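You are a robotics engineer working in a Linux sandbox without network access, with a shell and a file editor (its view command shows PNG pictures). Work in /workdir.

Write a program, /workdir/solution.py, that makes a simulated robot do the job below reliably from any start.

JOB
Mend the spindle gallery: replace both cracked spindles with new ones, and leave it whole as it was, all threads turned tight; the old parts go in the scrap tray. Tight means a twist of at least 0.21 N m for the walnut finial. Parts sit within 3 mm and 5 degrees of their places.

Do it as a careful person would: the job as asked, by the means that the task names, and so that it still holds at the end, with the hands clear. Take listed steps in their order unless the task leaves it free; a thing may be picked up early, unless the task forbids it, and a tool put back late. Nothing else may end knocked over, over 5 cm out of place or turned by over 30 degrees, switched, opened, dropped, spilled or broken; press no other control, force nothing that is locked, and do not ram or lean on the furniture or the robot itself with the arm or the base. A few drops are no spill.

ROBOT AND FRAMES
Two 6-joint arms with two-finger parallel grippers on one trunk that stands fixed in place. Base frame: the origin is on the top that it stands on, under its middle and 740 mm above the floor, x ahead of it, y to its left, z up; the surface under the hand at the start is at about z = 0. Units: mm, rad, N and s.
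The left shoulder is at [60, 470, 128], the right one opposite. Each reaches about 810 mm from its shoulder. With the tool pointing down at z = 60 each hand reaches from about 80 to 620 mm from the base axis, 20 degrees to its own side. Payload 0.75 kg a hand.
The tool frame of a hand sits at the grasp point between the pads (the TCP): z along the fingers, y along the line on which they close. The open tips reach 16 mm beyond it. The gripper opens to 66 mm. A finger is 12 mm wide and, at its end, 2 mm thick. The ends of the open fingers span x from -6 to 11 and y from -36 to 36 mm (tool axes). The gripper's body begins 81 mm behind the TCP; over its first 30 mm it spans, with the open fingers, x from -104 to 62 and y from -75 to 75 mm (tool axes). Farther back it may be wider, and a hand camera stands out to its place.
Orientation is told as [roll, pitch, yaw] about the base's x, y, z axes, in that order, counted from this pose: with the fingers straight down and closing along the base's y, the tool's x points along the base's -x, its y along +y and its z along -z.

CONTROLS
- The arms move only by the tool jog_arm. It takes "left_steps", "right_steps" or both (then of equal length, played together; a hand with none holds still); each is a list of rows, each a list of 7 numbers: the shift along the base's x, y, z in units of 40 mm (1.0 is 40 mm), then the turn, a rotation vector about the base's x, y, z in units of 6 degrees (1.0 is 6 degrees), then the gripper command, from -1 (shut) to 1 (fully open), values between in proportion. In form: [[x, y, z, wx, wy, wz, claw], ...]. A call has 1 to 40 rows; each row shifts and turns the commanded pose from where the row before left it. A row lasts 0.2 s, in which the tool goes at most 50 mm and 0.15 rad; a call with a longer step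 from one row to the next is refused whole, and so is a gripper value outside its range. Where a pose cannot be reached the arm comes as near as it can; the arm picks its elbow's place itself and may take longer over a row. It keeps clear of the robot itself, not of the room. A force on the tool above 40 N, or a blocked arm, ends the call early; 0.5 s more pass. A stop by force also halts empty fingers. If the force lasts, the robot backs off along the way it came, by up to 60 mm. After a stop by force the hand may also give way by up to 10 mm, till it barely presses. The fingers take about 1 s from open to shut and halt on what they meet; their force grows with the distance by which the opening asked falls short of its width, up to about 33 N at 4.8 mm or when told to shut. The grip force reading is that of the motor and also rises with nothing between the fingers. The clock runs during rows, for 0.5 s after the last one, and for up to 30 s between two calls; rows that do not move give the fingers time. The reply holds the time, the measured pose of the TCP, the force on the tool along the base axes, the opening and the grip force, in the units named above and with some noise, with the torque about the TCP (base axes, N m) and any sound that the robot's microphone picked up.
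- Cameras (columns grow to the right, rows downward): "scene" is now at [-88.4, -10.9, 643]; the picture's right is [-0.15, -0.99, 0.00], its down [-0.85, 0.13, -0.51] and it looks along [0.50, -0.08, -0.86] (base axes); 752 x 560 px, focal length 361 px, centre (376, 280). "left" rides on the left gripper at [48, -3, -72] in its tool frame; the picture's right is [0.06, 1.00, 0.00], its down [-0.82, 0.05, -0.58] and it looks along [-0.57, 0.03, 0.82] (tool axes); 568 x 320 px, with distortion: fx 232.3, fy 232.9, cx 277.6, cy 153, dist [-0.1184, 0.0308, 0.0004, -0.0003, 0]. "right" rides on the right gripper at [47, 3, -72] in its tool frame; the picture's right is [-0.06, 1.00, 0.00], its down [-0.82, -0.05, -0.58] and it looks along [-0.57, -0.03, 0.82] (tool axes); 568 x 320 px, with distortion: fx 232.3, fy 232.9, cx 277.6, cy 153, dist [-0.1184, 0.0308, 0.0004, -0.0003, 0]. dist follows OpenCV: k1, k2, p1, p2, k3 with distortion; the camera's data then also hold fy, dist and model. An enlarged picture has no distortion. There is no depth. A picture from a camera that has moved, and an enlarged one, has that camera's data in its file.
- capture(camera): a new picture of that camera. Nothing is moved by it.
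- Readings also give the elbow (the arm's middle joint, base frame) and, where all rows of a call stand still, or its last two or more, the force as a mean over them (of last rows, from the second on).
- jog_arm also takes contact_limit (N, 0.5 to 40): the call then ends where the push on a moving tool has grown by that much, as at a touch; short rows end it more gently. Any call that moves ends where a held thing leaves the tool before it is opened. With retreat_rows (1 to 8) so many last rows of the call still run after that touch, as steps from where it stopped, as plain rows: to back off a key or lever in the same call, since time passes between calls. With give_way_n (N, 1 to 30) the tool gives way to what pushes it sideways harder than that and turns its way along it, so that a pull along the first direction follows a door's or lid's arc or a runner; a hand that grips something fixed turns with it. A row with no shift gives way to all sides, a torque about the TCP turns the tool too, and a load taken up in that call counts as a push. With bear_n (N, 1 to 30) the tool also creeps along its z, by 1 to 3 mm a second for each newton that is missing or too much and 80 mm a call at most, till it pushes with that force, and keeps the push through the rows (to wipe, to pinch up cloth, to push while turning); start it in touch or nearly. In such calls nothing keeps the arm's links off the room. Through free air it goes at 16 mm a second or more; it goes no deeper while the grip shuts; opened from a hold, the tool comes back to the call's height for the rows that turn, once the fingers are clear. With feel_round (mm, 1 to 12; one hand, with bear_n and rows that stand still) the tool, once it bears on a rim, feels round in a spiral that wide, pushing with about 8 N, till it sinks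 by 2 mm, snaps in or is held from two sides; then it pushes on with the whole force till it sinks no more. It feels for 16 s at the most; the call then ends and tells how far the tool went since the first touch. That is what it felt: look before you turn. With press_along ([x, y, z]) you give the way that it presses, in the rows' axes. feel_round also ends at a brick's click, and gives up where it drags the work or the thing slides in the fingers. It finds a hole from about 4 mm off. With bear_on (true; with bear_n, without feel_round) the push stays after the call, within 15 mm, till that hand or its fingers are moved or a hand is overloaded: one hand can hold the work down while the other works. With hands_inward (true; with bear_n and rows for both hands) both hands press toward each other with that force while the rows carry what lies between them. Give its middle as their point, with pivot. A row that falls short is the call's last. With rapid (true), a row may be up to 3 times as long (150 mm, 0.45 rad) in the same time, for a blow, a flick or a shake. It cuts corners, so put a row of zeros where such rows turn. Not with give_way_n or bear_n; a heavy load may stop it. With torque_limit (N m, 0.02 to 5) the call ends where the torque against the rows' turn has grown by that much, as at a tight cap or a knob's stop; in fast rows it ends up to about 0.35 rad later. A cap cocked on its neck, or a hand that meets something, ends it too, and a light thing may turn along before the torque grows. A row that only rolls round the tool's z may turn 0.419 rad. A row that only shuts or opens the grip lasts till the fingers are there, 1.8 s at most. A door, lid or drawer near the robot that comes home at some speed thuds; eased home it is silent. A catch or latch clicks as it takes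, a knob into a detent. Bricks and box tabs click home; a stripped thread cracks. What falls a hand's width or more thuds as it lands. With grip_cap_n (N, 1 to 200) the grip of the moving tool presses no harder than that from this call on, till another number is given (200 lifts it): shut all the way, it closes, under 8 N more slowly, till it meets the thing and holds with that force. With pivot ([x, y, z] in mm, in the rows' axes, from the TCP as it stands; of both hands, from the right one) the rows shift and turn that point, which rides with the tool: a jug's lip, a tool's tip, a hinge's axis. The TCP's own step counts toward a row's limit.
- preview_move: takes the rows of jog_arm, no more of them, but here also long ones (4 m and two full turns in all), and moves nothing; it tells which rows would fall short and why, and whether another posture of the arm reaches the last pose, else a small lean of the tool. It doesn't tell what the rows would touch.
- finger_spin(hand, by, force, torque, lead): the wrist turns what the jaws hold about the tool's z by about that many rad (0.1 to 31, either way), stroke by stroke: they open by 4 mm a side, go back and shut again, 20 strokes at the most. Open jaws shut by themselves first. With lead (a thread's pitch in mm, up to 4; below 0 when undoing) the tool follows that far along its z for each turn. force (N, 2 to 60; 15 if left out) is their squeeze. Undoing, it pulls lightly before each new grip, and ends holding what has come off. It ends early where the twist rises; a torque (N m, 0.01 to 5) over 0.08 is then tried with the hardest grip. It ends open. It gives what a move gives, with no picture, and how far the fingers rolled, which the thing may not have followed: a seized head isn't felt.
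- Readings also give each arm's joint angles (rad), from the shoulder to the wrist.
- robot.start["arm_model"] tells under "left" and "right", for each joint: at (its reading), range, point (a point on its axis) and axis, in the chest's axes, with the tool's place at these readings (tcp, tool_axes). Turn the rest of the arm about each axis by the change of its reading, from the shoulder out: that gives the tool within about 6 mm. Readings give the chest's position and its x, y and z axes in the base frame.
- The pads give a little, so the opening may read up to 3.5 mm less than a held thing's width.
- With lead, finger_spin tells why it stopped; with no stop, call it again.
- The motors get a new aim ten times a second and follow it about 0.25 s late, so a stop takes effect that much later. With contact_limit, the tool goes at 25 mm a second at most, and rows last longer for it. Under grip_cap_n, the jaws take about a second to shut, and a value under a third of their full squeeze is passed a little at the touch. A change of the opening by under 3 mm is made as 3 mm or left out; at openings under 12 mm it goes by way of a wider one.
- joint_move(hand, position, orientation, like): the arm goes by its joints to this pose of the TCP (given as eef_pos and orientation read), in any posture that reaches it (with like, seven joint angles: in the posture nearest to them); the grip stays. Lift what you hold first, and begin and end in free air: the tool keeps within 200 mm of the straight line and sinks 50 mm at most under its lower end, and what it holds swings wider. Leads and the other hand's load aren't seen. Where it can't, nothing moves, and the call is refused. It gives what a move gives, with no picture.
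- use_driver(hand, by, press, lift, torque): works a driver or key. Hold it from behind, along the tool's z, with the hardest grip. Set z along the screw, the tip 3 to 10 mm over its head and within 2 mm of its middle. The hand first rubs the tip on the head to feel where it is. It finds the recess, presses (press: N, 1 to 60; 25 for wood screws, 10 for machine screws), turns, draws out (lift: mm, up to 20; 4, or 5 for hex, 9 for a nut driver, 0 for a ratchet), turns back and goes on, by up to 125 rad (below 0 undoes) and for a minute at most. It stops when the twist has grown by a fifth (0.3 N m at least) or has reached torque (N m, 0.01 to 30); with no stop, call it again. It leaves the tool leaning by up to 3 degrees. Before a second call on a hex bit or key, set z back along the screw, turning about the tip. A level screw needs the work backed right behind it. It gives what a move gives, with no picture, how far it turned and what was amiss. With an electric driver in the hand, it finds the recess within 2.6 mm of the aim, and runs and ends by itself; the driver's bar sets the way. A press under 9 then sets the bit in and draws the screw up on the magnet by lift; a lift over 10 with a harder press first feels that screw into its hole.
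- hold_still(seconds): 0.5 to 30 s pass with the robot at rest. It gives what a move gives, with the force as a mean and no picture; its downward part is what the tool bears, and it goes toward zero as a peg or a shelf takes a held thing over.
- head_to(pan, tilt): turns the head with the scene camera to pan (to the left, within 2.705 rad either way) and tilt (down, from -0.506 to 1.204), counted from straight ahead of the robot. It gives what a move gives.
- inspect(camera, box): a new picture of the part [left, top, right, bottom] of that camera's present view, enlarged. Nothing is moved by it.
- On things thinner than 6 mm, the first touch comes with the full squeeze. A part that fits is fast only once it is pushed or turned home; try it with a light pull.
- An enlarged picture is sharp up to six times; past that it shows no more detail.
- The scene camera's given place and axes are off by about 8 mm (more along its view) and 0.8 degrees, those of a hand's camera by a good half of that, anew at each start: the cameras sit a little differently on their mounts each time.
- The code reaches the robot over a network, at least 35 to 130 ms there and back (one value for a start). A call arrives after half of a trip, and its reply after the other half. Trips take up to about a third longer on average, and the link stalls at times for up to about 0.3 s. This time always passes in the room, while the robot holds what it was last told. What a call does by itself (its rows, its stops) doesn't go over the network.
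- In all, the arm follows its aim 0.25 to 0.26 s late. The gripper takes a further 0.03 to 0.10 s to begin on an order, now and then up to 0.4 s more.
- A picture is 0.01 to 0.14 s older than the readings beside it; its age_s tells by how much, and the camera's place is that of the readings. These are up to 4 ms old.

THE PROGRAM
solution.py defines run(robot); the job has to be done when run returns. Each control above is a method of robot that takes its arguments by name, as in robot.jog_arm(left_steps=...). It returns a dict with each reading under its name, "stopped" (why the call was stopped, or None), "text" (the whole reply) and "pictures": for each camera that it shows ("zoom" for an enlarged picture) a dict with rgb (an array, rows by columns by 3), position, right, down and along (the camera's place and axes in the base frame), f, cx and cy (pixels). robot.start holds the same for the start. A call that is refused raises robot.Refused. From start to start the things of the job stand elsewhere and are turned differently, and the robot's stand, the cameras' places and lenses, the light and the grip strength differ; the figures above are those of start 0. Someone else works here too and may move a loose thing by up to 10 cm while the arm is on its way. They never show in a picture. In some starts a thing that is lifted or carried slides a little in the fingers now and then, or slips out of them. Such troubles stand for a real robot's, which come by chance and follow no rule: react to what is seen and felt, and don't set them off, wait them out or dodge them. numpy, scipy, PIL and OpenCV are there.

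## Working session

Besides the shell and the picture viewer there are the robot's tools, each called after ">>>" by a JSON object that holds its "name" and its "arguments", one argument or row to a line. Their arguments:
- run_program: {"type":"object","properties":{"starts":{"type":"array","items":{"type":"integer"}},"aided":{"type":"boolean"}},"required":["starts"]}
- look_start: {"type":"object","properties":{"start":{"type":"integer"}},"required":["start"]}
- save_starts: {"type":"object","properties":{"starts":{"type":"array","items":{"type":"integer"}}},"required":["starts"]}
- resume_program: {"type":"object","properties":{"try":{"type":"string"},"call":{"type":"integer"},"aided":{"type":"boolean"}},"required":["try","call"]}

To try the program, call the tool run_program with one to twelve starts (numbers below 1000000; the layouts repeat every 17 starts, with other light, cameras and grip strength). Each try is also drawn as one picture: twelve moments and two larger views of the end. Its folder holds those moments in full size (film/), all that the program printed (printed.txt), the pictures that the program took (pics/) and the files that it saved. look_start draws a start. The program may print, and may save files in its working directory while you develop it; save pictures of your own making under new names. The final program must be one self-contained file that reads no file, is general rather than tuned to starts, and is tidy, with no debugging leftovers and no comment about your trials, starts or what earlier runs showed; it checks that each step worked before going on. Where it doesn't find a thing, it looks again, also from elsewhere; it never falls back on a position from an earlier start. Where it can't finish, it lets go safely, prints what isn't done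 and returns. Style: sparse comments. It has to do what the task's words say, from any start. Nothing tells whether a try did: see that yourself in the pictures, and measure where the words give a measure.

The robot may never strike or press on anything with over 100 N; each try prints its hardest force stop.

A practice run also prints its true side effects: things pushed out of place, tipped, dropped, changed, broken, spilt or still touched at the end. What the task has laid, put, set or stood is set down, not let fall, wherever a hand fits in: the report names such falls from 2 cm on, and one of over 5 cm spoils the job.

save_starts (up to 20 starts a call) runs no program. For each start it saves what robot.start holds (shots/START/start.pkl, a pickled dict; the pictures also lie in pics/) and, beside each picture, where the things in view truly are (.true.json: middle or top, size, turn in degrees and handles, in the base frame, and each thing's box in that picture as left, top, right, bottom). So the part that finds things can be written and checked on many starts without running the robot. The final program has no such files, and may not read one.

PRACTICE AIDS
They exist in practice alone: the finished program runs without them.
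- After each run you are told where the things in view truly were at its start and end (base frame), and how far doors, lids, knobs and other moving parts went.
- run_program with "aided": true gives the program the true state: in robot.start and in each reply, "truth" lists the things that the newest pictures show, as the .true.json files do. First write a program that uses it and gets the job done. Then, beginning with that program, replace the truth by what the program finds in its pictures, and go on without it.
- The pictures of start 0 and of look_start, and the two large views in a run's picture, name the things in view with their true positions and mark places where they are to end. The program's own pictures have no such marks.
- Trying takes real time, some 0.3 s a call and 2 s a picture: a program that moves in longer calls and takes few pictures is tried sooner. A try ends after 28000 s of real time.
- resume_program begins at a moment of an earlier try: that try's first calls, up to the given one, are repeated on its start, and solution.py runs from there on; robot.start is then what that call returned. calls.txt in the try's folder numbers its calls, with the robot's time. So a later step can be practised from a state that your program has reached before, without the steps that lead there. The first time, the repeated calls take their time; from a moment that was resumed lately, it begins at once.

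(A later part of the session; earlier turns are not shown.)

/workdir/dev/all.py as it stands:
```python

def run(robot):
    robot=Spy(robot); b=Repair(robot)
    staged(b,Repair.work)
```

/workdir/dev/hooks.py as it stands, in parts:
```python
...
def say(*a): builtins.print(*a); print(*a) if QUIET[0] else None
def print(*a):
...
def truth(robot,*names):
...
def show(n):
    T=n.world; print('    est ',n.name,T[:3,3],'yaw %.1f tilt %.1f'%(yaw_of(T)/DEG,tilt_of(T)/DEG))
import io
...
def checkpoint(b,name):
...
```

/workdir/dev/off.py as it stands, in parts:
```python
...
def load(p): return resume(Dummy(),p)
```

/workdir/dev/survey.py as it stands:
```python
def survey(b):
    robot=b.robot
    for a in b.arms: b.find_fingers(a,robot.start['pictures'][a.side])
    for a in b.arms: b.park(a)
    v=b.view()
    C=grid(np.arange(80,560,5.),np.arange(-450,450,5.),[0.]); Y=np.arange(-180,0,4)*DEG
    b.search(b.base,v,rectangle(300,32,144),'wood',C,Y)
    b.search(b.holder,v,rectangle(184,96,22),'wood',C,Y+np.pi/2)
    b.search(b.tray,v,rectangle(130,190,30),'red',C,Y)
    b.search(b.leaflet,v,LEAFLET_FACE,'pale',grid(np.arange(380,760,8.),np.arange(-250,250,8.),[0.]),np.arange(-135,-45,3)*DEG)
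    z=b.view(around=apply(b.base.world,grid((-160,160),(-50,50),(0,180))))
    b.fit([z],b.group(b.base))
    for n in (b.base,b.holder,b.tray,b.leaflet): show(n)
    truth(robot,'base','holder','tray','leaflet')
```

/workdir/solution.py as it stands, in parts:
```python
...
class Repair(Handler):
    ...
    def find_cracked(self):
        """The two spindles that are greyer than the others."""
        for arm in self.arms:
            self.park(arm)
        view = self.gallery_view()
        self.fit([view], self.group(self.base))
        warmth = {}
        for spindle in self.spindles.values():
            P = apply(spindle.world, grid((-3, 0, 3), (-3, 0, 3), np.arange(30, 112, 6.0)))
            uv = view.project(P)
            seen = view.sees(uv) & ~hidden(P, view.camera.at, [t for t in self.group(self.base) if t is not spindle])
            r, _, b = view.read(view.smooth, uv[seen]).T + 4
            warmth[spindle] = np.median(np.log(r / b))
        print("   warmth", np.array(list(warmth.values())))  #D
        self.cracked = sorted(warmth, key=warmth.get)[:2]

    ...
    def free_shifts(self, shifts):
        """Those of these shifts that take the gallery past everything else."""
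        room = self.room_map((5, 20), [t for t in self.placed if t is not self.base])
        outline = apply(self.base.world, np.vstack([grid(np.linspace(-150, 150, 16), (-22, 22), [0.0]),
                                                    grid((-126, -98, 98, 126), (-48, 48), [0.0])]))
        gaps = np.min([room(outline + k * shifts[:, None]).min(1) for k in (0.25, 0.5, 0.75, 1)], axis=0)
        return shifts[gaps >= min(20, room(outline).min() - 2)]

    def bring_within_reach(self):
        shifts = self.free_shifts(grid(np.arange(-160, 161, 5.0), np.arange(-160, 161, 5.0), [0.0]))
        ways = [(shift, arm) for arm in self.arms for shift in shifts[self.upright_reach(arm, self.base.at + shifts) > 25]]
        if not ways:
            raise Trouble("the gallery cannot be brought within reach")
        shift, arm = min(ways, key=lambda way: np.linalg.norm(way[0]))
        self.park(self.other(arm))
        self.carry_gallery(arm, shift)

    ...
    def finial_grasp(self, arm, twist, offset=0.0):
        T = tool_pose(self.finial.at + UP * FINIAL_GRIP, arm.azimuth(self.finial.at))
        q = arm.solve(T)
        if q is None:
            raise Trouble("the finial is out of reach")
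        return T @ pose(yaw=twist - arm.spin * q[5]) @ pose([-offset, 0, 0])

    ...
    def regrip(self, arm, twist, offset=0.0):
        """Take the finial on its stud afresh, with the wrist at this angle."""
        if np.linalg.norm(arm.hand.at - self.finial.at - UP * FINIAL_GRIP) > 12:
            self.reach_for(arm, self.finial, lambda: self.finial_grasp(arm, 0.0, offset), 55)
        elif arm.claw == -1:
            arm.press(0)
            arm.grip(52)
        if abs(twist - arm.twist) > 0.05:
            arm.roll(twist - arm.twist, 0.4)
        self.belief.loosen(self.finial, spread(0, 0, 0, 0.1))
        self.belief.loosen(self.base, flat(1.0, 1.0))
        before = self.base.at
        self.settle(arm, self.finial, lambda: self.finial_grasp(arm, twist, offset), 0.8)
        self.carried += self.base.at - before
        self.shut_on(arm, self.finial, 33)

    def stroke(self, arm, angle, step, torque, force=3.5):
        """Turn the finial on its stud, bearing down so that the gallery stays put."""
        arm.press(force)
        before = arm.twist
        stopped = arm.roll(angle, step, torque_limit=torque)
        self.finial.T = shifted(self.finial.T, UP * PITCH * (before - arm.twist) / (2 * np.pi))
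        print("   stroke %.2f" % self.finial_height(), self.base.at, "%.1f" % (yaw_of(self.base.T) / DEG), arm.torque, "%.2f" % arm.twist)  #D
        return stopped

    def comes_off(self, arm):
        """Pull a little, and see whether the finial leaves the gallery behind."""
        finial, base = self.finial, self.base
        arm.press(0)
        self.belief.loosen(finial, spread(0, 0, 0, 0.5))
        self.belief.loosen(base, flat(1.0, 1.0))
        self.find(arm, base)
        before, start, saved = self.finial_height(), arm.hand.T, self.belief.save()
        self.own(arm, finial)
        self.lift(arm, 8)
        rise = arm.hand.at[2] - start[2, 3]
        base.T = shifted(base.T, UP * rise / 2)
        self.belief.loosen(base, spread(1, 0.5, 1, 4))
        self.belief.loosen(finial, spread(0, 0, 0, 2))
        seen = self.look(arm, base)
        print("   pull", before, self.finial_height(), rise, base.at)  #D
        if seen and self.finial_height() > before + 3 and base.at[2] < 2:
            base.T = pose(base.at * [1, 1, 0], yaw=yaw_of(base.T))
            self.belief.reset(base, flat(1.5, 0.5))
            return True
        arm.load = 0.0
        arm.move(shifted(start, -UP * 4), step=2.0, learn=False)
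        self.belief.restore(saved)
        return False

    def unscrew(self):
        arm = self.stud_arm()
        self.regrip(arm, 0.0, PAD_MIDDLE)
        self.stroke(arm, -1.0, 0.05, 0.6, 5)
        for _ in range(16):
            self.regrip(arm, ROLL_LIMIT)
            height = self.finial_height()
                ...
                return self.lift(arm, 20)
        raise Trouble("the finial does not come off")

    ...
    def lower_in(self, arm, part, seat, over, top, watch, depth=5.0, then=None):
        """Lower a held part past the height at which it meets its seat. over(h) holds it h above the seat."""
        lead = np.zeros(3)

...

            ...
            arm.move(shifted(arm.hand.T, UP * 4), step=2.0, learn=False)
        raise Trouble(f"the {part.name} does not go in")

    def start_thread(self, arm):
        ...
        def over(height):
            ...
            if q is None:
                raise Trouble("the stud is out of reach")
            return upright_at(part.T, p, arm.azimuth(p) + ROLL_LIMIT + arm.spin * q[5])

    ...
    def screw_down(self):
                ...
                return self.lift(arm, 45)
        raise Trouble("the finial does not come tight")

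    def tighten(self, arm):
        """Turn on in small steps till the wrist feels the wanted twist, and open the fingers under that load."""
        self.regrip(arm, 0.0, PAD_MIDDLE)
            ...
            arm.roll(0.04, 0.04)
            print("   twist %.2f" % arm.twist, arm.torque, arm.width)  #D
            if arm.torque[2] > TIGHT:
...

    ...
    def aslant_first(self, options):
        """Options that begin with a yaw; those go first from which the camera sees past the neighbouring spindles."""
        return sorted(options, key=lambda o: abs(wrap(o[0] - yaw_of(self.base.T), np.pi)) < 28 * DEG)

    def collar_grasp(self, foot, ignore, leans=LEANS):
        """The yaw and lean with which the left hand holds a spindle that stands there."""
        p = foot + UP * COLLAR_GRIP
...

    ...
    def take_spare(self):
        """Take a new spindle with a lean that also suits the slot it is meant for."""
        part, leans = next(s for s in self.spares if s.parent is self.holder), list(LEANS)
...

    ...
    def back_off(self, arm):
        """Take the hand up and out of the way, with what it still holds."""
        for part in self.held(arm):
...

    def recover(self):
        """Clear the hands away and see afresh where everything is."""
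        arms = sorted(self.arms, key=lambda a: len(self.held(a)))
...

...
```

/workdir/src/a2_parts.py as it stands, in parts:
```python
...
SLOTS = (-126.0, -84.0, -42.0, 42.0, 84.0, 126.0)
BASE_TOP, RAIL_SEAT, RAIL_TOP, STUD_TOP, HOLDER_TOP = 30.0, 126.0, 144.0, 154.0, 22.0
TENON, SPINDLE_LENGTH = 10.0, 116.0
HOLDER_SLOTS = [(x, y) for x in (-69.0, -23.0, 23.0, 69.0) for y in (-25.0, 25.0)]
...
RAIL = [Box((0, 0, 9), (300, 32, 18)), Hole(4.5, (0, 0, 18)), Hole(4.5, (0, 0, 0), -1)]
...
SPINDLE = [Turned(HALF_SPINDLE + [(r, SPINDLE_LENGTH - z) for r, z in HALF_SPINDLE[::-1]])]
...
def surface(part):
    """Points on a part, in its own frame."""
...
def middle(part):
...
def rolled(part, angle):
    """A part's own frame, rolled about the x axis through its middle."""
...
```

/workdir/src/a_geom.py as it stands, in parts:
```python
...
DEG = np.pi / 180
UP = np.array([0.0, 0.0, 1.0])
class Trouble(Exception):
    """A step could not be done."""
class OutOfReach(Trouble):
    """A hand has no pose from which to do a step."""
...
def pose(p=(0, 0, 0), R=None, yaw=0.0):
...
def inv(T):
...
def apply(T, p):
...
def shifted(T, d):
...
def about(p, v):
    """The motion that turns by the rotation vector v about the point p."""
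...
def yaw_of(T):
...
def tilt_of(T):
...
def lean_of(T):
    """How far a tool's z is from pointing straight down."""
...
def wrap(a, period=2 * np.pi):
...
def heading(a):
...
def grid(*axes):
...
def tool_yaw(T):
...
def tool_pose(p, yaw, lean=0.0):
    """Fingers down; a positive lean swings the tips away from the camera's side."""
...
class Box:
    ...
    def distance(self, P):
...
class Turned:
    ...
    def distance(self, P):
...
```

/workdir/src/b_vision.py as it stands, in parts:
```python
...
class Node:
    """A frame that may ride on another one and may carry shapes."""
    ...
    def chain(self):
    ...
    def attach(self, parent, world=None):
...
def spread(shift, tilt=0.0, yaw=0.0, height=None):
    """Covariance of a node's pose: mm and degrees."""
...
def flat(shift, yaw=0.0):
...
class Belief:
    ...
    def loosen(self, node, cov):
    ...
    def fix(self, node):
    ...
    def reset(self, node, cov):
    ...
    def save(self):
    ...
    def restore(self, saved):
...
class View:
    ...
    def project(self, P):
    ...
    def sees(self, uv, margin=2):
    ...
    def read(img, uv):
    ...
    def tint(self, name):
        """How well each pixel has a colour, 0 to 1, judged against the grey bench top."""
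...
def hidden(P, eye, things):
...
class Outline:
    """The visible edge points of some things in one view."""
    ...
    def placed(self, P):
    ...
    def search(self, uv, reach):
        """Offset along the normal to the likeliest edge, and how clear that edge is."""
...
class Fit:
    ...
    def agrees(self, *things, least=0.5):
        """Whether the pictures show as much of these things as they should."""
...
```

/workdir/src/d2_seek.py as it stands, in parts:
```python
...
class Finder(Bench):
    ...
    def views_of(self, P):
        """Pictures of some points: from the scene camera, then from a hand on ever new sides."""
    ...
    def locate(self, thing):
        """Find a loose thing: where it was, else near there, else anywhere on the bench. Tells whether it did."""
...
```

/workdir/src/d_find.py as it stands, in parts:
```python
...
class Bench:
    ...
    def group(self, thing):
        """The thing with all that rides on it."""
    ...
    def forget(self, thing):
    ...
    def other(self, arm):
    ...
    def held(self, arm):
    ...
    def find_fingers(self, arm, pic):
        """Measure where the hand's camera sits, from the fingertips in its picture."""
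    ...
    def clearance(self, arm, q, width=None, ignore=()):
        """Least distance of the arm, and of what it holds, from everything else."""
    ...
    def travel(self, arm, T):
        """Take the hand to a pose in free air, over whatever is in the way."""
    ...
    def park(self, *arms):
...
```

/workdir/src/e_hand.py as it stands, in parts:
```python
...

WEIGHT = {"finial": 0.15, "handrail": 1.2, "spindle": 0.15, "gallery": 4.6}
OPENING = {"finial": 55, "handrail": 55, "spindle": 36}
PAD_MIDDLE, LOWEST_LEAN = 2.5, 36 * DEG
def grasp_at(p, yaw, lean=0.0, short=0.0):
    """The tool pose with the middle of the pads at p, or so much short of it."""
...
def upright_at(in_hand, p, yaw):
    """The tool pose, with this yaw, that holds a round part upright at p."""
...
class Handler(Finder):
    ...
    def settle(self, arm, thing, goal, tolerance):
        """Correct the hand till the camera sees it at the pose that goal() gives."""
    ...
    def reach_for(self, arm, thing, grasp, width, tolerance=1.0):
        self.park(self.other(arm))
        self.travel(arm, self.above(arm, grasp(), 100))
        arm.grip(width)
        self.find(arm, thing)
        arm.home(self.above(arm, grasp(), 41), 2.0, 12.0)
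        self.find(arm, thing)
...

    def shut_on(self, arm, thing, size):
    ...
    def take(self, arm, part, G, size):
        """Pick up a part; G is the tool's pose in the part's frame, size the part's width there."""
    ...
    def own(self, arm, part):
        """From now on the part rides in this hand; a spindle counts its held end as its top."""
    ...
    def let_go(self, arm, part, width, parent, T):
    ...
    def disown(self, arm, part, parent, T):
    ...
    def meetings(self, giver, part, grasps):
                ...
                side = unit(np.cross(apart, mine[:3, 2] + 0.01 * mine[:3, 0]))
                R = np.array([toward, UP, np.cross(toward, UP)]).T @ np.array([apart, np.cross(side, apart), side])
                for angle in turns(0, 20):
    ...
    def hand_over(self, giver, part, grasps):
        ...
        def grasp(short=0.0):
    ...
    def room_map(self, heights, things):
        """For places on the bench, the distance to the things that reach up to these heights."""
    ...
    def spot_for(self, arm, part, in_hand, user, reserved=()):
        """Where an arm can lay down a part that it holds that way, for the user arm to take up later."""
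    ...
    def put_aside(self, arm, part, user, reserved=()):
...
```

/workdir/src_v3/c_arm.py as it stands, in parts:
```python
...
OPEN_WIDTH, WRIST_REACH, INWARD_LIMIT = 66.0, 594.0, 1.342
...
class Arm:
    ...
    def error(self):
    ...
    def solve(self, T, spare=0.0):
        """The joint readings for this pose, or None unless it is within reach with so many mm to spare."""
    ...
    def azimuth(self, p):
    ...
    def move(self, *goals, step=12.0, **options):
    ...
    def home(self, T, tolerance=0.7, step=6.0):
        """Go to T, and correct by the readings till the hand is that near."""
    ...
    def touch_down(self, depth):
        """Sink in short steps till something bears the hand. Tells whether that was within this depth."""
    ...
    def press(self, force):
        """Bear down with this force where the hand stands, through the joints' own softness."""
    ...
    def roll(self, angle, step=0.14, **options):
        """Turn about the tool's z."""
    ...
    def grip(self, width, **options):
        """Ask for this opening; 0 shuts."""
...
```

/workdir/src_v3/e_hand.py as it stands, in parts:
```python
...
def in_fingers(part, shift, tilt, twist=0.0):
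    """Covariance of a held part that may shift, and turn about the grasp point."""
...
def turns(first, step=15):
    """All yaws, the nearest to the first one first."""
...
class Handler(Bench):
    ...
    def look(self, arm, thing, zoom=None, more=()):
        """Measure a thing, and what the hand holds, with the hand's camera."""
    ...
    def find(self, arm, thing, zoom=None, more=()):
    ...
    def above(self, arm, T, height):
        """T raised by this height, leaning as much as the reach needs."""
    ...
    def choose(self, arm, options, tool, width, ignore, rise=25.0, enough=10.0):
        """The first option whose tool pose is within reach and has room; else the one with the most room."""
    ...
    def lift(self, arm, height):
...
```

```bash
cd /workdir; python3 - <<'EOF'
def sub(f,a,b):
    s=open(f).read(); assert s.count(a)==1,(f,a,s.count(a)); open(f,'w').write(s.replace(a,b))
e='src/e_hand.py'
sub(e,'''        self.travel(arm, self.above(arm, grasp(), 100))
        arm.grip(width)
''','''        arm.grip(width)
        self.travel(arm, self.above(arm, grasp(), 100))
''')
sub(e,'np.array([toward, UP, np.cross(toward, UP)]).T','np.array([toward, -UP, np.cross(UP, toward)]).T')
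EOF
cat > src/f_job.py <<'EOF'


# ---------------------------------------------------------------- the job

FINIAL_GRIP, RAIL_GRIP, COLLAR_GRIP = 22.5, 20.0, 104.0
LEANS = [a * DEG for a in (0, 10, 20, 30, -10)]
ROLL_LIMIT = 2.85
PITCH, SURELY_ON, THREAD_LENGTH = 1.25, 6.9, 7.5
TIGHT = 0.37  # N m as the motors read it, friction included
MOST_STEPS, MOST_TROUBLES = 90, 8


class Repair(Handler):
    def __init__(self, robot):
        super().__init__(robot)
        self.cracked, self.spares, self.stud_arm = [], [], self.left
        self.home, self.plain, self.bare = np.eye(4), None, 0
        self.in_doubt, self.tight, self.done = True, False, False
        for arm in self.arms:
            self.find_fingers(arm, robot.start["pictures"][arm.side])

    # ------------------------------------------------------------ what is where

    def back_off(self, arm):
        """Take the hand up and out of the way, with what it still holds."""
        for part in self.held(arm):
            if arm.width < 3:
                part.attach(None)
                self.belief.fix(part)
                arm.load = 0.0
                say("LOST", part.name, part.at, arm.hand.at)  #D
        if self.held(arm):
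            self.unthread(arm)
        elif arm.claw == -1:
            arm.press(0)
            arm.grip(arm.width + 20)
        if not self.held(arm) and self.clearance(arm, arm.q) < 20:
            arm.move(arm.hand.T @ pose(-UP * 45), step=5.0, learn=False)
        if arm.hand.at[2] < 250:
            self.lift(arm, 270 - arm.hand.at[2])

    def take_stock(self):
        """Clear the hands away and see afresh where everything is."""
        arms = sorted(self.arms, key=lambda a: len(self.held(a)))
        for arm in arms:
            self.back_off(arm)
        self.park(*arms)
        self.plain, before = self.view(), self.base.T
        self.bare = np.maximum(self.bare, 255 * self.plain.tint("grey")).astype(np.uint8)
        for thing in [self.base, self.holder, self.tray, self.leaflet] + [p for p in self.parts if p.parent is None]:
            if not self.locate(thing) and thing is not self.leaflet:
                raise Trouble(f"the {thing.name} is nowhere to be seen")
            if thing is self.base and np.linalg.norm(thing.at - before[:3, 3]) > 25:
                self.home = thing.T @ inv(before) @ self.home
        for part in self.strays:
            self.settle_stray(part)
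        for arm in self.arms:
            for part in self.held(arm):
                self.belief.loosen(part, in_fingers(part, 5, 12, 0.5))
                self.find(arm, part)
        self.in_doubt = False

    def settle_stray(self, part):
        """A part that has come to rest in its right place needs no picking up."""
        at = apply(inv(self.base.world), part.at) - UP * RAIL_TOP
        inside = apply(inv(self.tray.world), apply(part.world, surface(part)))
        if part is self.finial and np.linalg.norm(at - UP * 6) < 6:
            part.attach(self.base, self.base.world @ pose(UP * (RAIL_TOP + at[2])))
            self.belief.reset(part, spread(0, 0, 0, 1.5))
            self.forget(part)
        elif part in self.cracked and (np.abs(inside.mean(0)) < [60, 90, 30]).all() and inside[:, 2].max() < 45:
            part.attach(self.tray)
            self.belief.reset(part, flat(3, 2))
            self.forget(part)

    def gallery_box(self):
        return apply(self.base.world, grid((-160, 160), (-50, 50), (0, 180)))

    def survey(self):
        """Measure the gallery, and find the two new spindles in their holder."""
        self.fit([self.view(around=self.gallery_box())], self.group(self.base))
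        spares = [Node("spindle", pose((x, y, HOLDER_TOP - TENON)), SPINDLE, self.holder) for x, y in HOLDER_SLOTS]
        for view in self.views_of(apply(self.holder.world, grid((-100, 100), (-50, 50), (0, 130)))):
            self.fit([view], [self.holder])
            shares = {}
            for spare in spares:
                outline = Outline(view, [spare])
                offset, clear = outline.search(view.project(outline.placed(outline.P)), 2.0)
                shares[spare] = ((np.abs(offset) < 2.0) & (clear > 0.25)).sum() / max(40, len(offset))
            print("   spares", np.array(list(shares.values())))  #D
            best = sorted(spares, key=shares.get)[-2:]
            if shares[best[0]] > 0.55:
                break
        else:
            raise Trouble("there are no two new spindles to be seen")
        self.spares, self.parts = best, self.parts + best
        self.fit([view], self.group(self.holder))
        arm = min(self.arms, key=lambda a: self.upright_reach(a, self.base.at))
        self.stud_arm, out = self.other(arm), arm.azimuth(self.base.at)
        self.travel(arm, self.above(arm, tool_pose(self.base.at - 40 * heading(out), out), 270))
        self.look(arm, self.base)

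    def find_cracked(self):
        """The two spindles that are greyer than the others."""
        for view in self.views_of(self.gallery_box()):
            self.fit([view], self.group(self.base))
            warmth = {}
            for spindle in self.spindles.values():
                P = apply(spindle.world, grid((-3, 0, 3), (-3, 0, 3), np.arange(30, 112, 6.0)))
                uv = view.project(P)
                seen = view.sees(uv) & ~hidden(P, view.camera.at, [t for t in self.group(self.base) if t is not spindle])
                if seen.sum() > 10:
                    r, _, b = view.read(view.smooth, uv[seen]).T + 4
                    warmth[spindle] = np.median(np.log(r / b))
            print("   warmth", np.array(list(warmth.values())))  #D
            order = sorted(warmth, key=warmth.get)
            if len(order) > 3 and np.argmax(np.diff([warmth[s] for s in order])) == 1:
                self.cracked = order[:2]
                return
        raise Trouble("the cracked spindles cannot be told from the sound ones")

    def check_result(self):
        for view in self.views_of(self.gallery_box()):
            fit = self.fit([view], self.group(self.base))
            if fit and all(fit.agrees(part) for part in self.group(self.base)):
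                self.done = True
                return self.park(*self.arms)
        raise Trouble("the gallery does not look whole")

    # ------------------------------------------------------------ the gallery

    def upright_reach(self, arm, p):
        """By how many mm the arm can work upright over the place p."""
        out = (p - arm.shoulder)[..., :2]
        reach = np.linalg.norm(out, axis=-1)
        inward = np.arccos(out[..., 0] / reach) - arm.error[0]
        return np.minimum(np.minimum(533 - reach, reach - 230), (INWARD_LIMIT - 0.015 - inward) * reach)

    def spare_reach(self, arm, shift=0.0):
        """By how many mm the work on a gallery shifted that way is within reach, with this arm at the stud."""
        slots = [x for x in SLOTS if x in self.empty_slots() or self.spindles[x] in self.cracked]
        return np.min([self.upright_reach(arm, self.base.at + shift)] +
                      [self.upright_reach(self.left, self.slot(x) + shift) + 110 for x in slots], axis=0)

    def carry_gallery(self, arm, shift, swing=0.0):
        """Take the whole gallery by its finial, or else its stud, and set it down a little further on."""
        base = self.base
        top, size = (UP * (RAIL_TOP + FINIAL_GRIP), 33) if self.finial.parent is base else (UP * (STUD_TOP + 8), 8)
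        options = [(yaw, lean * DEG) for lean in (0, 8, 16, 24, 32) for yaw in turns(arm.azimuth(base.at))]
        options = [(yaw, lean) for yaw, lean in options
                   if arm.solve(grasp_at(base.at + shift + top + UP * 25, yaw + swing, lean), 8) is not None]
        self.park(self.other(arm))
        option = self.choose(arm, options, lambda *o: grasp_at(base.at + top, *o), size + 22, [self.finial, base], 25, 3)
        self.reach_for(arm, base, lambda: grasp_at(base.at + top, *option), size + 22)
        self.shut_on(arm, base, size)
        start = arm.hand.T
        end = shifted(about(base.at, UP * swing) @ start, shift)
        try:
            arm.load = WEIGHT[base.name]
            arm.move(shifted(start, UP * 10), step=2.0, learn=False)
            arm.move(shifted(end, UP * 10), step=4.0, learn=False)
            arm.move(end, step=1.5, learn=False)
        finally:
            arm.load = 0.0
            moved = arm.hand.T @ inv(start) @ shifted(base.T, top)
            base.T = pose(moved[:3, 3] * [1, 1, 0], yaw=yaw_of(moved))
            self.belief.loosen(base, flat(4, 3))
        arm.move(shifted(end, -UP * 2), step=1.5, learn=False)
        arm.grip(size + 25)
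        self.lift(arm, 45)
        self.find(arm, base)
        print("   carried", shift, base.at, yaw_of(base.T) / DEG)  #D

    def free_shifts(self, shifts, swing=0.0):
        """Those of these shifts that take the gallery past everything else."""
        room = self.room_map((5, 20), [t for t in self.placed if t is not self.base])
        outline = np.vstack([grid(np.linspace(-150, 150, 16), (-22, 22), [0.0]), grid((-126, -98, 98, 126), (-48, 48), [0.0])])
        gaps = [room(apply(self.base.world @ pose(yaw=k * swing), outline) + k * shifts[:, None]).min(1)
                for k in (0, 0.25, 0.5, 0.75, 1)]
        return shifts[np.min(gaps, axis=0) >= np.minimum(20, gaps[0] - 2)]

    def bring_within_reach(self):
        shifts = self.free_shifts(grid(np.arange(-160, 161, 5.0), np.arange(-160, 161, 5.0), [0.0]))
        arms = self.arms if self.finial.parent is self.base else [self.stud_arm]
        ways = [(shift, arm) for arm in arms for shift in shifts[self.spare_reach(arm, shifts) > 25]]
        if not ways:
            raise Trouble("the gallery cannot be brought within reach")
        shift, self.stud_arm = min(ways, key=lambda way: np.linalg.norm(way[0]))
        if shift.any():
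            self.carry_gallery(self.stud_arm, shift)

    def way_home(self):
        return self.home[:3, 3] - self.base.at, wrap(yaw_of(self.home) - yaw_of(self.base.T))

    def put_back(self):
        shift, swing = self.way_home()
        shifts = self.free_shifts(shift * np.linspace(0.85, 0.25, 7)[:, None], swing)
        if not len(shifts):
            raise Trouble("the gallery's way back is not free")
        self.carry_gallery(self.stud_arm, shifts[0], swing)

    # ------------------------------------------------------------ the finial

    def finial_grasp(self, arm, twist, offset=0.0):
        T = tool_pose(self.finial.at + UP * FINIAL_GRIP, arm.azimuth(self.finial.at))
        q = arm.solve(T)
        if q is None:
            raise OutOfReach("the finial is out of reach")
        return T @ pose(yaw=twist - arm.spin * q[5]) @ pose([-offset, 0, 0])

    def finial_height(self):
        return apply(inv(self.base.world), self.finial.at)[2] - RAIL_TOP

    def regrip(self, arm, twist, offset=0.0):
        """Take the finial on its stud afresh, with the wrist at this angle."""
        if np.linalg.norm(arm.hand.at - self.finial.at - UP * FINIAL_GRIP) > 12:
            self.reach_for(arm, self.finial, lambda: self.finial_grasp(arm, 0.0, offset), 55)
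        elif arm.claw == -1:
            arm.press(0)
            arm.grip(52)
        if abs(twist - arm.twist) > 0.05:
            arm.roll(twist - arm.twist, 0.4)
        self.belief.loosen(self.finial, spread(0, 0, 0, 0.1))
        self.belief.loosen(self.base, flat(1.0, 1.0))
        self.settle(arm, self.finial, lambda: self.finial_grasp(arm, twist, offset), 0.8)
        self.shut_on(arm, self.finial, 33)

    def stroke(self, arm, angle, step, torque, force=3.5):
        """Turn the finial on its stud, bearing down so that the gallery stays put."""
        arm.press(force)
        before = arm.twist
        stopped = arm.roll(angle, step, torque_limit=torque)
        self.finial.T = shifted(self.finial.T, UP * PITCH * (before - arm.twist) / (2 * np.pi))
        print("   stroke %.2f" % self.finial_height(), self.base.at, "%.1f" % (yaw_of(self.base.T) / DEG), arm.torque, "%.2f" % arm.twist)  #D
        return stopped

    def comes_off(self, arm):
        """Pull a little, and see whether the finial leaves the gallery behind."""
        finial, base = self.finial, self.base
        arm.press(0)
        self.belief.loosen(finial, spread(0, 0, 0, 0.5))
        self.belief.loosen(base, flat(1.0, 1.0))
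        self.find(arm, base)
        before, start, saved = self.finial_height(), arm.hand.T, self.belief.save()
        self.own(arm, finial)
        self.lift(arm, 8)
        rise = arm.hand.at[2] - start[2, 3]
        base.T = shifted(base.T, UP * rise / 2)
        self.belief.loosen(base, spread(1, 0.5, 1, 4))
        self.belief.loosen(finial, spread(0, 0, 0, 2))
        seen = self.look(arm, base)
        print("   pull", before, self.finial_height(), rise, base.at)  #D
        if seen and self.finial_height() > before + 3 and base.at[2] < 2:
            base.T = pose(base.at * [1, 1, 0], yaw=yaw_of(base.T))
            self.belief.reset(base, flat(1.5, 0.5))
            return True
        arm.load = 0.0
        arm.move(shifted(start, -UP * 4), step=2.0, learn=False)
        self.belief.restore(saved)
        return False

    def unscrew(self):
        arm = self.stud_arm
        self.regrip(arm, 0.0, PAD_MIDDLE)
        self.stroke(arm, -1.0, 0.05, 0.6, 5)
        for _ in range(16):
            self.regrip(arm, ROLL_LIMIT)
            height = self.finial_height()
            last = height > SURELY_ON - 0.3
            angle = ROLL_LIMIT + arm.twist
            self.stroke(arm, -(angle if last else min(angle, (SURELY_ON - height) / PITCH * 2 * np.pi)), 0.3, 0.2)
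            if last and self.comes_off(arm):
                return self.lift(arm, 20)
        raise Trouble("the finial does not come off")

    def set_finial_aside(self, arm):
        """Stand it on the bench, leaving room for the handrail."""
        rail, user, reserved = self.rail, self.stud_arm, []
        if rail.parent is self.base and not self.swapped():
            reserved = [Node(rail.name, self.spot_for(user, rail, inv(grasp_at(UP * RAIL_GRIP, 0.0)), user), RAIL)]
        self.put_aside(arm, self.finial, user, reserved)

    def lower_in(self, arm, part, seat, over, top, watch, depth=5.0, then=None):
        """Lower a held part past the height at which it meets its seat. over(h) holds it h above the seat."""
        lead = np.zeros(3)

        def offset():
            return part.at - apply(self.base.world, seat)

        for attempt in range(8):
            for _ in range(3):
                arm.home(shifted(over(top + 2.5), lead), 0.45)
                watch()
                if np.hypot(*(offset() - lead)[:2]) < 0.6 and abs(offset()[2] - top - 2.5) < 1.5:
                    break
            before = offset()  #D
            arm.move(shifted(over(top - depth), lead), step=1.2, learn=False)
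            if then:
                then(attempt)
            self.belief.loosen(part, in_fingers(part, 0.5, 0.7, 0.2))
            watch()
            miss = offset() * [1, 1, 0]
            print("   lower", part.name, top, attempt, before, offset(), "tilt %.1f" % (tilt_of(part.world) / DEG))  #D
            if offset()[2] < top - 1.8:
                return
            lead = lead - 0.6 * miss if np.linalg.norm(miss - lead) > 1 else 1.3 * heading(2.4 * attempt)
            self.unthread(arm)
            arm.move(shifted(arm.hand.T, UP * 4), step=2.0, learn=False)
        raise Trouble(f"the {part.name} does not go in")

    def unthread(self, arm):
        """Turn back a held finial that may have caught the thread."""
        stud = apply(self.base.world, UP * STUD_TOP)
        if self.finial in self.held(arm) and np.linalg.norm(self.finial.at - stud) < 8 and arm.twist > 0:
            arm.roll(-ROLL_LIMIT - arm.twist, 0.3, torque_limit=0.3)

    def start_thread(self, arm):
        part = self.finial

        def over(height):
            p = apply(self.base.world, UP * (RAIL_TOP + height))
            q = arm.solve(upright_at(part.T, p, arm.azimuth(p)))
            if q is None:
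                raise OutOfReach("the stud is out of reach")
            return upright_at(part.T, p, arm.azimuth(p) + ROLL_LIMIT + arm.spin * q[5])

        def first_turn(attempt):
            arm.press(min(4.0 + 2 * attempt, 9))
            arm.roll(ROLL_LIMIT - arm.twist, 0.2, torque_limit=0.2)

        self.park(self.other(arm))
        self.travel(arm, self.above(arm, over(10) @ pose([-30, 0, 0]), 40))
        self.belief.loosen(part, in_fingers(part, 1.5, 2))
        self.find(arm, self.base)
        arm.move(self.above(arm, over(10), 15), over(16))
        self.lower_in(arm, part, UP * RAIL_TOP, over, STUD_TOP - RAIL_TOP, lambda: self.find(arm, self.base), 5, first_turn)
        truth(self.robot, "base", "finial")  #D
        self.disown(arm, part, self.base, pose(UP * (RAIL_TOP + THREAD_LENGTH - PITCH * (arm.twist + ROLL_LIMIT) / (2 * np.pi))))
        self.belief.loosen(part, spread(0, 0, 0, 0.4))

    def screw_down(self):
        arm = self.stud_arm
        for _ in range(14):
            self.regrip(arm, -ROLL_LIMIT)
            stopped = self.stroke(arm, ROLL_LIMIT - arm.twist, 0.25 if self.finial_height() > 2 else 0.1, 0.13)
            if stopped and self.finial_height() < 1.5 and self.tighten(arm):
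                self.tight = True
                return self.lift(arm, 45)
        raise Trouble("the finial does not come tight")

    def tighten(self, arm):
        """Turn on in small steps till the wrist feels the wanted twist, and open the fingers under that load."""
        self.regrip(arm, 0.0, PAD_MIDDLE)
        arm.press(5)
        for _ in range(40):
            arm.roll(0.04, 0.04)
            print("   twist %.2f" % arm.twist, arm.torque, arm.width)  #D
            if arm.torque[2] > TIGHT:
                arm.grip(60)
                arm.press(0)
                return True
        return False

    # ------------------------------------------------------------ the handrail

    def take_rail(self):
        """Take it by its middle, the way round that spares the wrist at the gallery."""
        arm, rail = self.stud_arm, self.rail
        ends = sorted((0, np.pi), key=lambda a: abs(wrap(yaw_of(self.base.T) + a - arm.azimuth(self.base.at))))
        self.park(self.other(arm))
        G, = self.choose(arm, [(grasp_at(UP * RAIL_GRIP, a),) for a in ends], lambda G: rail.world @ G, 55,
                         self.group(rail.chain()[-1]))
        self.take(arm, rail, G, 32)

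    def seat_rail(self, arm):
        rail = self.rail

        def over(height, aside=0.0):
            return self.base.world @ pose([0, aside, RAIL_SEAT + height], yaw=end) @ inv(rail.T)

        def watch():
            self.belief.loosen(self.base, flat(0.5, 0.2))
            self.find(arm, self.base, more=[self.view(around=self.gallery_box())])

        end = np.pi * (abs(wrap(tool_yaw(self.base.world @ inv(rail.T)) - arm.azimuth(self.base.at))) > 2.7)
        self.park(self.other(arm))
        self.travel(arm, self.above(arm, over(30, 60 * np.sign(apply(inv(self.base.world), arm.shoulder)[1])), 20))
        self.belief.loosen(rail, in_fingers(rail, 2, 1.5, 0.3))
        self.find(arm, self.base)
        arm.move(self.above(arm, over(30), 12), over(33))
        for top in (STUD_TOP - RAIL_SEAT, TENON):
            self.lower_in(arm, rail, UP * RAIL_SEAT, over, top, watch, 6)
        self.push_home(arm, rail, pose(UP * RAIL_SEAT, yaw=end), watch)
        truth(self.robot, "base", "handrail")  #D

    def push_home(self, arm, part, seat, watch):
        """Bring a part that has entered its seat all the way down, see that it is, and let go."""
        for force in (4, 8, 14):
            tool = self.base.world @ shifted(seat, -UP * 2) @ inv(part.T)
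            arm.move(tool if part is self.rail else upright_at(part.T, (tool @ part.T)[:3, 3], tool_yaw(arm.hand.T)),
                     step=1.5, learn=False)
            arm.press(force)
            self.belief.loosen(part, in_fingers(part, 0.7, 0.7))
            watch()
            off = inv(self.base.world @ seat) @ part.world
            print("   home", part.name, off[:3, 3], tilt_of(off) / DEG)  #D
            if np.linalg.norm(off[:3, 3]) < 2.8 and tilt_of(off) < (1.2 if part is self.rail else 4) * DEG:
                self.let_go(arm, part, OPENING[part.name], self.base, seat)
                return self.lift(arm, 45)
        raise Trouble(f"the {part.name} does not go all the way down")

    # ------------------------------------------------------------ the spindles

    def slot(self, x):
        return apply(self.base.world, [x, 0, BASE_TOP - TENON])

    def empty_slots(self):
        filled = [p.T[0, 3] for p in self.parts if p.name == "spindle" and p.parent is self.base]
        return [x for x in SLOTS if x not in filled]

    def aslant_first(self, options):
        """Options that begin with a yaw; those go first from which the camera sees past the neighbouring spindles."""
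        return sorted(options, key=lambda o: abs(wrap(o[0] - yaw_of(self.base.T), np.pi)) < 28 * DEG)

    def collar_grasp(self, foot, part, leans=LEANS):
        """The yaw and lean with which the left hand holds a spindle that stands there."""
        p = foot + UP * COLLAR_GRIP
        options = self.aslant_first([(yaw, lean) for lean in leans for yaw in turns(self.left.azimuth(p), 10)])
        return self.choose(self.left, options, lambda *o: grasp_at(p, *o), 36, [part], 30, 8)

    def pull(self, part, leans=LEANS):
        self.park(self.right)
        yaw, lean = self.collar_grasp(part.at, part, leans)
        self.take(self.left, part, grasp_at(UP * COLLAR_GRIP, yaw - yaw_of(part.world), lean), 18)

    def take_spare(self):
        """Take a new spindle with a lean that also suits the slot it is meant for."""
        part, leans = next(s for s in self.spares if s.parent is self.holder), list(LEANS)
        self.park(self.right)
        while True:
            _, lean = self.collar_grasp(self.slot(self.empty_slots()[0]), part, leans)
            with contextlib.suppress(OutOfReach):
                self.collar_grasp(part.at, part, [lean])
                break
            leans.remove(lean)
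        self.pull(part, [lean])

    def scrap(self, part):
        arm, tray = self.right, self.tray
        earlier = self.group(tray)[1:]

        def lying(across, end, height):
            T = tray.world @ pose([across, 0, 13.5 + height], yaw=end) @ LYING @ pose(-middle(part))
            return min((T @ pose(yaw=a) @ inv(part.T) for a in turns(0, 2)), key=lean_of)

        def free(*option):
            return all(s.distance(apply(lying(*option) @ part.T, surface(part))).min() > 1 for s in earlier)

        ends = sorted((-np.pi / 2, np.pi / 2), key=lambda a: abs(wrap(tool_yaw(lying(0, a, 0)) - arm.azimuth(tray.at))))
        options = ((x, end, h) for h in (0, 10, 20) for x in (-20, 20, -30, 30, 0) for end in ends if free(x, end, h))
        self.park(self.left)
        across, end, height = self.choose(arm, options, lying, 30, [part], 25, 5)
        self.travel(arm, lying(across, end, height + 80))
        self.belief.loosen(part, in_fingers(part, 2, 3))
        self.find(arm, tray)
        arm.home(lying(across, end, height + 16), 1.5)
        self.find(arm, tray)
        arm.move(lying(across, end, height + 2), step=2.0, learn=False)
        print("   down", apply(inv(tray.world), apply(part.world, middle(part))))  #D
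        self.let_go(arm, part, 30, tray, inv(tray.world) @ part.world)
        self.belief.loosen(part, flat(8, 5))
        self.lift(arm, 60)
        self.look(arm, tray)

    def insert(self, part):
        arm, x = self.left, self.empty_slots()[0]
        self.park(self.right)
        yaw, = self.choose(arm, self.aslant_first([(y,) for y in turns(arm.azimuth(self.slot(x)), 5)]),
                           lambda y: upright_at(part.T, self.slot(x), y), 36, [part], 30, 8)

        def over(height):
            return upright_at(part.T, self.slot(x) + UP * height, yaw)

        def watch():
            around = apply(part.world, grid((-45, 45), (-45, 45), (0, 20)))
            self.find(arm, self.base, around, [self.view(around=np.vstack([around, around + UP * 70]))])

        self.travel(arm, self.above(arm, over(TENON), 130))
        self.belief.loosen(part, in_fingers(part, 2, 2))
        self.find(arm, self.base)
        arm.move(self.above(arm, over(TENON), 115), self.above(arm, over(TENON), 35))
        watch()
        arm.move(over(TENON + 15), over(TENON + 5))
        seat = pose([x, 0, BASE_TOP - TENON])
        self.lower_in(arm, part, seat[:3, 3], over, TENON, watch, 6)
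        self.push_home(arm, part, seat, watch)

    # ------------------------------------------------------------ parts that lie or are held the wrong way

    def grasps(self, arm, part):
        """Ways for an arm to hold a part: a rank (0 suits its next use), the tool's pose in its frame, its width."""
        mine = arm is self.stud_arm
        if part is self.finial:
            return [(3 * (not mine) + abs(lean) / 30, tool_pose(middle(part), yaw, lean * DEG) @ pose(-UP * 6), 33)
                    for lean in (0, 15, 30, 52, -52, 70, -70, 90) for yaw in turns()]
        if part is self.rail:
            faces = zip((0, 4, 8, 4) if mine else (8, 0, 4, 0), range(4), (32, 18, 32, 18))
            return [(rank + abs(abs(x) - (0 if mine else 60)) / 60 + abs(lean) / 30,
                     rolled(part, k * np.pi / 2) @ grasp_at((x, 0, 9), end, lean * DEG, 11), size)
                    for rank, k, size in faces for x in (0, 60, -60, 105, -105) for end in (0, np.pi) for lean in (0, 18, -18, 34)]
        kinds = [(0, 54, np.pi / 2, 7.5), (1, 101.5, np.pi / 2, 7.5), (1, 101.5, -np.pi / 2, 7.5)]
        if arm is self.left:
            kinds[0] = 0, COLLAR_GRIP, self.collar_grasp(self.slot(self.empty_slots()[0]), part)[1], 0
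        return [(rank, rolled(part, end) @ grasp_at(UP * height, yaw, lean, short), 18)
                for rank, height, lean, short in kinds for end in (0, np.pi) for yaw in turns()]

    def pick_up(self, part):
        self.park(*self.arms)
        ways = {arm: [] for arm in self.arms}
        for arm in self.arms:
            for rank, G, size in self.grasps(arm, part):
                T = part.world @ G
                if lean_of(T) < 42 * DEG and abs(T[2, 1]) < 0.3:
                    cost = rank + 0.5 * lean_of(T) + 3 * abs(T[2, 1]) + 0.05 * abs(wrap(tool_yaw(T) - arm.azimuth(part.at)))
                    ways[arm].append((cost, G, size))
            ways[arm].sort(key=lambda way: way[0])
        for arm in sorted((arm for arm in self.arms if ways[arm]), key=lambda arm: ways[arm][0][0]):
            try:
                _, G, size = self.choose(arm, ways[arm], lambda _, G, size: part.world @ G, OPENING[part.name], [part], 25, 6)
            except OutOfReach:
                continue
            say("   pick", arm.side, part.name, G[:3, 3], G[:3, 2], "lean %.0f" % (lean_of(part.world @ G) / DEG))  #D
            return self.take(arm, part, G, size)
        raise Trouble(f"neither hand can get at the {part.name}")

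    def pass_on(self, arm, part):
        self.hand_over(arm, part, self.grasps(self.other(arm), part))

    # ------------------------------------------------------------ the order of work

    def swapped(self):
        return bool(self.cracked) and all(s.parent is self.tray for s in self.cracked) and not self.empty_slots()

    def step_with(self, arm, part):
        """What is to be done with a part in this hand."""
        tool = inv(part.T)
        lean, off_centre = lean_of(tool) / DEG, np.hypot(*tool[:2, 3])
        due = self.swapped() and arm is self.stud_arm and self.spare_reach(arm) > 0
        if part is self.finial:
            ready = due and self.rail.parent is self.base and lean < 8 and off_centre < 5
            return (self.start_thread if ready else self.set_finial_aside), arm
        if part is self.rail and arm is self.stud_arm and lean < 50:
            return (self.seat_rail, arm) if due and lean < 12 and off_centre < 20 else (self.put_aside, arm, part, arm)
        if part in self.spares and arm is self.left and lean < 50:
            return self.insert, part
        if part in self.cracked and arm is self.right:
            return self.scrap, part
        return self.pass_on, arm, part

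    def next_step(self):
        """What is to be done next, as a method and its arguments."""
        base, rail, finial = self.base, self.rail, self.finial
        if self.in_doubt or not self.spares:
            return (self.take_stock if self.in_doubt else self.survey),
        for arm in self.arms:
            for part in self.held(arm):
                return self.step_with(arm, part)
        if self.strays:
            return self.pick_up, self.strays[0]
        if self.tight:
            shift, swing = self.way_home()
            return (self.put_back if np.linalg.norm(shift) > 30 or abs(swing) > 15 * DEG else self.check_result),
        if self.spare_reach(self.stud_arm) < (13 if finial.parent is base and not self.cracked else 0):
            return self.bring_within_reach,
        if not self.swapped():
            if finial.parent is base:
                return self.unscrew,
            if rail.parent is base:
                return self.take_rail,
            if not self.cracked:
                return self.find_cracked,
            old = [s for s in self.cracked if s.parent is base]
            return (self.pull, old[0]) if old else (self.take_spare,)
        if rail.parent is not base:
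            return self.take_rail,
        return (self.screw_down,) if finial.parent is base else (self.pick_up, finial)

    def undone(self):
        old = sum(s.parent is not self.tray for s in self.cracked) if self.cracked else 2
        points = {f"{old} cracked spindle(s) not in the scrap tray": old,
                  "new spindles not in the gallery": not self.spares or any(s.parent is not self.base for s in self.spares),
                  "handrail not on the gallery": self.rail.parent is not self.base,
                  "finial not screwed tight": not self.tight and (self.cracked or self.finial_height() > 0.5)}
        return [point for point, open_ in points.items() if open_] or ["last check of the gallery and its place"]

    def give_up(self):
        """Put down what the hands hold, and take them away."""
        failures = Trouble, self.robot.Refused
        for arm in self.arms:
            with contextlib.suppress(*failures):
                self.back_off(arm)
                for part in self.held(arm):
                    self.put_aside(arm, part, arm)
            with contextlib.suppress(*failures):
                for part in self.held(arm):
                    arm.touch_down(arm.hand.at[2])
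                    self.let_go(arm, part, OPEN_WIDTH, None, part.world)
                self.back_off(arm)
                self.park(arm)
        print("Not done:", "; ".join(self.undone()))

    def work(self):
        troubles = 0
        for _ in range(MOST_STEPS):
            step, *arguments = self.next_step()
            print("STEP", step.__name__, self.robot.n)  #D
            checkpoint(self, "%03d_%s" % (self.robot.n, step.__name__))  #D
            try:
                step(*arguments)
            except (Trouble, self.robot.Refused) as trouble:
                print(f"{step.__name__}: {trouble}")
                say("TROUBLE", self.robot.n, step.__name__, trouble)  #D
                print(traceback.format_exc())  #D
                self.in_doubt, troubles = True, troubles + 1
            if self.done or troubles > MOST_TROUBLES:
                break
        if not self.done:
            say("GIVING UP", self.undone())  #D
            self.give_up()


def run(robot):
    Repair(robot).work()
EOF
sed -i 's/^def run(robot):$/def run(robot):/' dev/all.py; cat dev/survey.py | head -20
```

```text
def survey(b):
    robot=b.robot
    for a in b.arms: b.find_fingers(a,robot.start['pictures'][a.side])
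    for a in b.arms: b.park(a)
    v=b.view()
    C=grid(np.arange(80,560,5.),np.arange(-450,450,5.),[0.]); Y=np.arange(-180,0,4)*DEG
    b.search(b.base,v,rectangle(300,32,144),'wood',C,Y)
    b.search(b.holder,v,rectangle(184,96,22),'wood',C,Y+np.pi/2)
    b.search(b.tray,v,rectangle(130,190,30),'red',C,Y)
    b.search(b.leaflet,v,LEAFLET_FACE,'pale',grid(np.arange(380,760,8.),np.arange(-250,250,8.),[0.]),np.arange(-135,-45,3)*DEG)
    z=b.view(around=apply(b.base.world,grid((-160,160),(-50,50),(0,180))))
    b.fit([z],b.group(b.base))
    for n in (b.base,b.holder,b.tray,b.leaflet): show(n)
    truth(robot,'base','holder','tray','leaflet')
```

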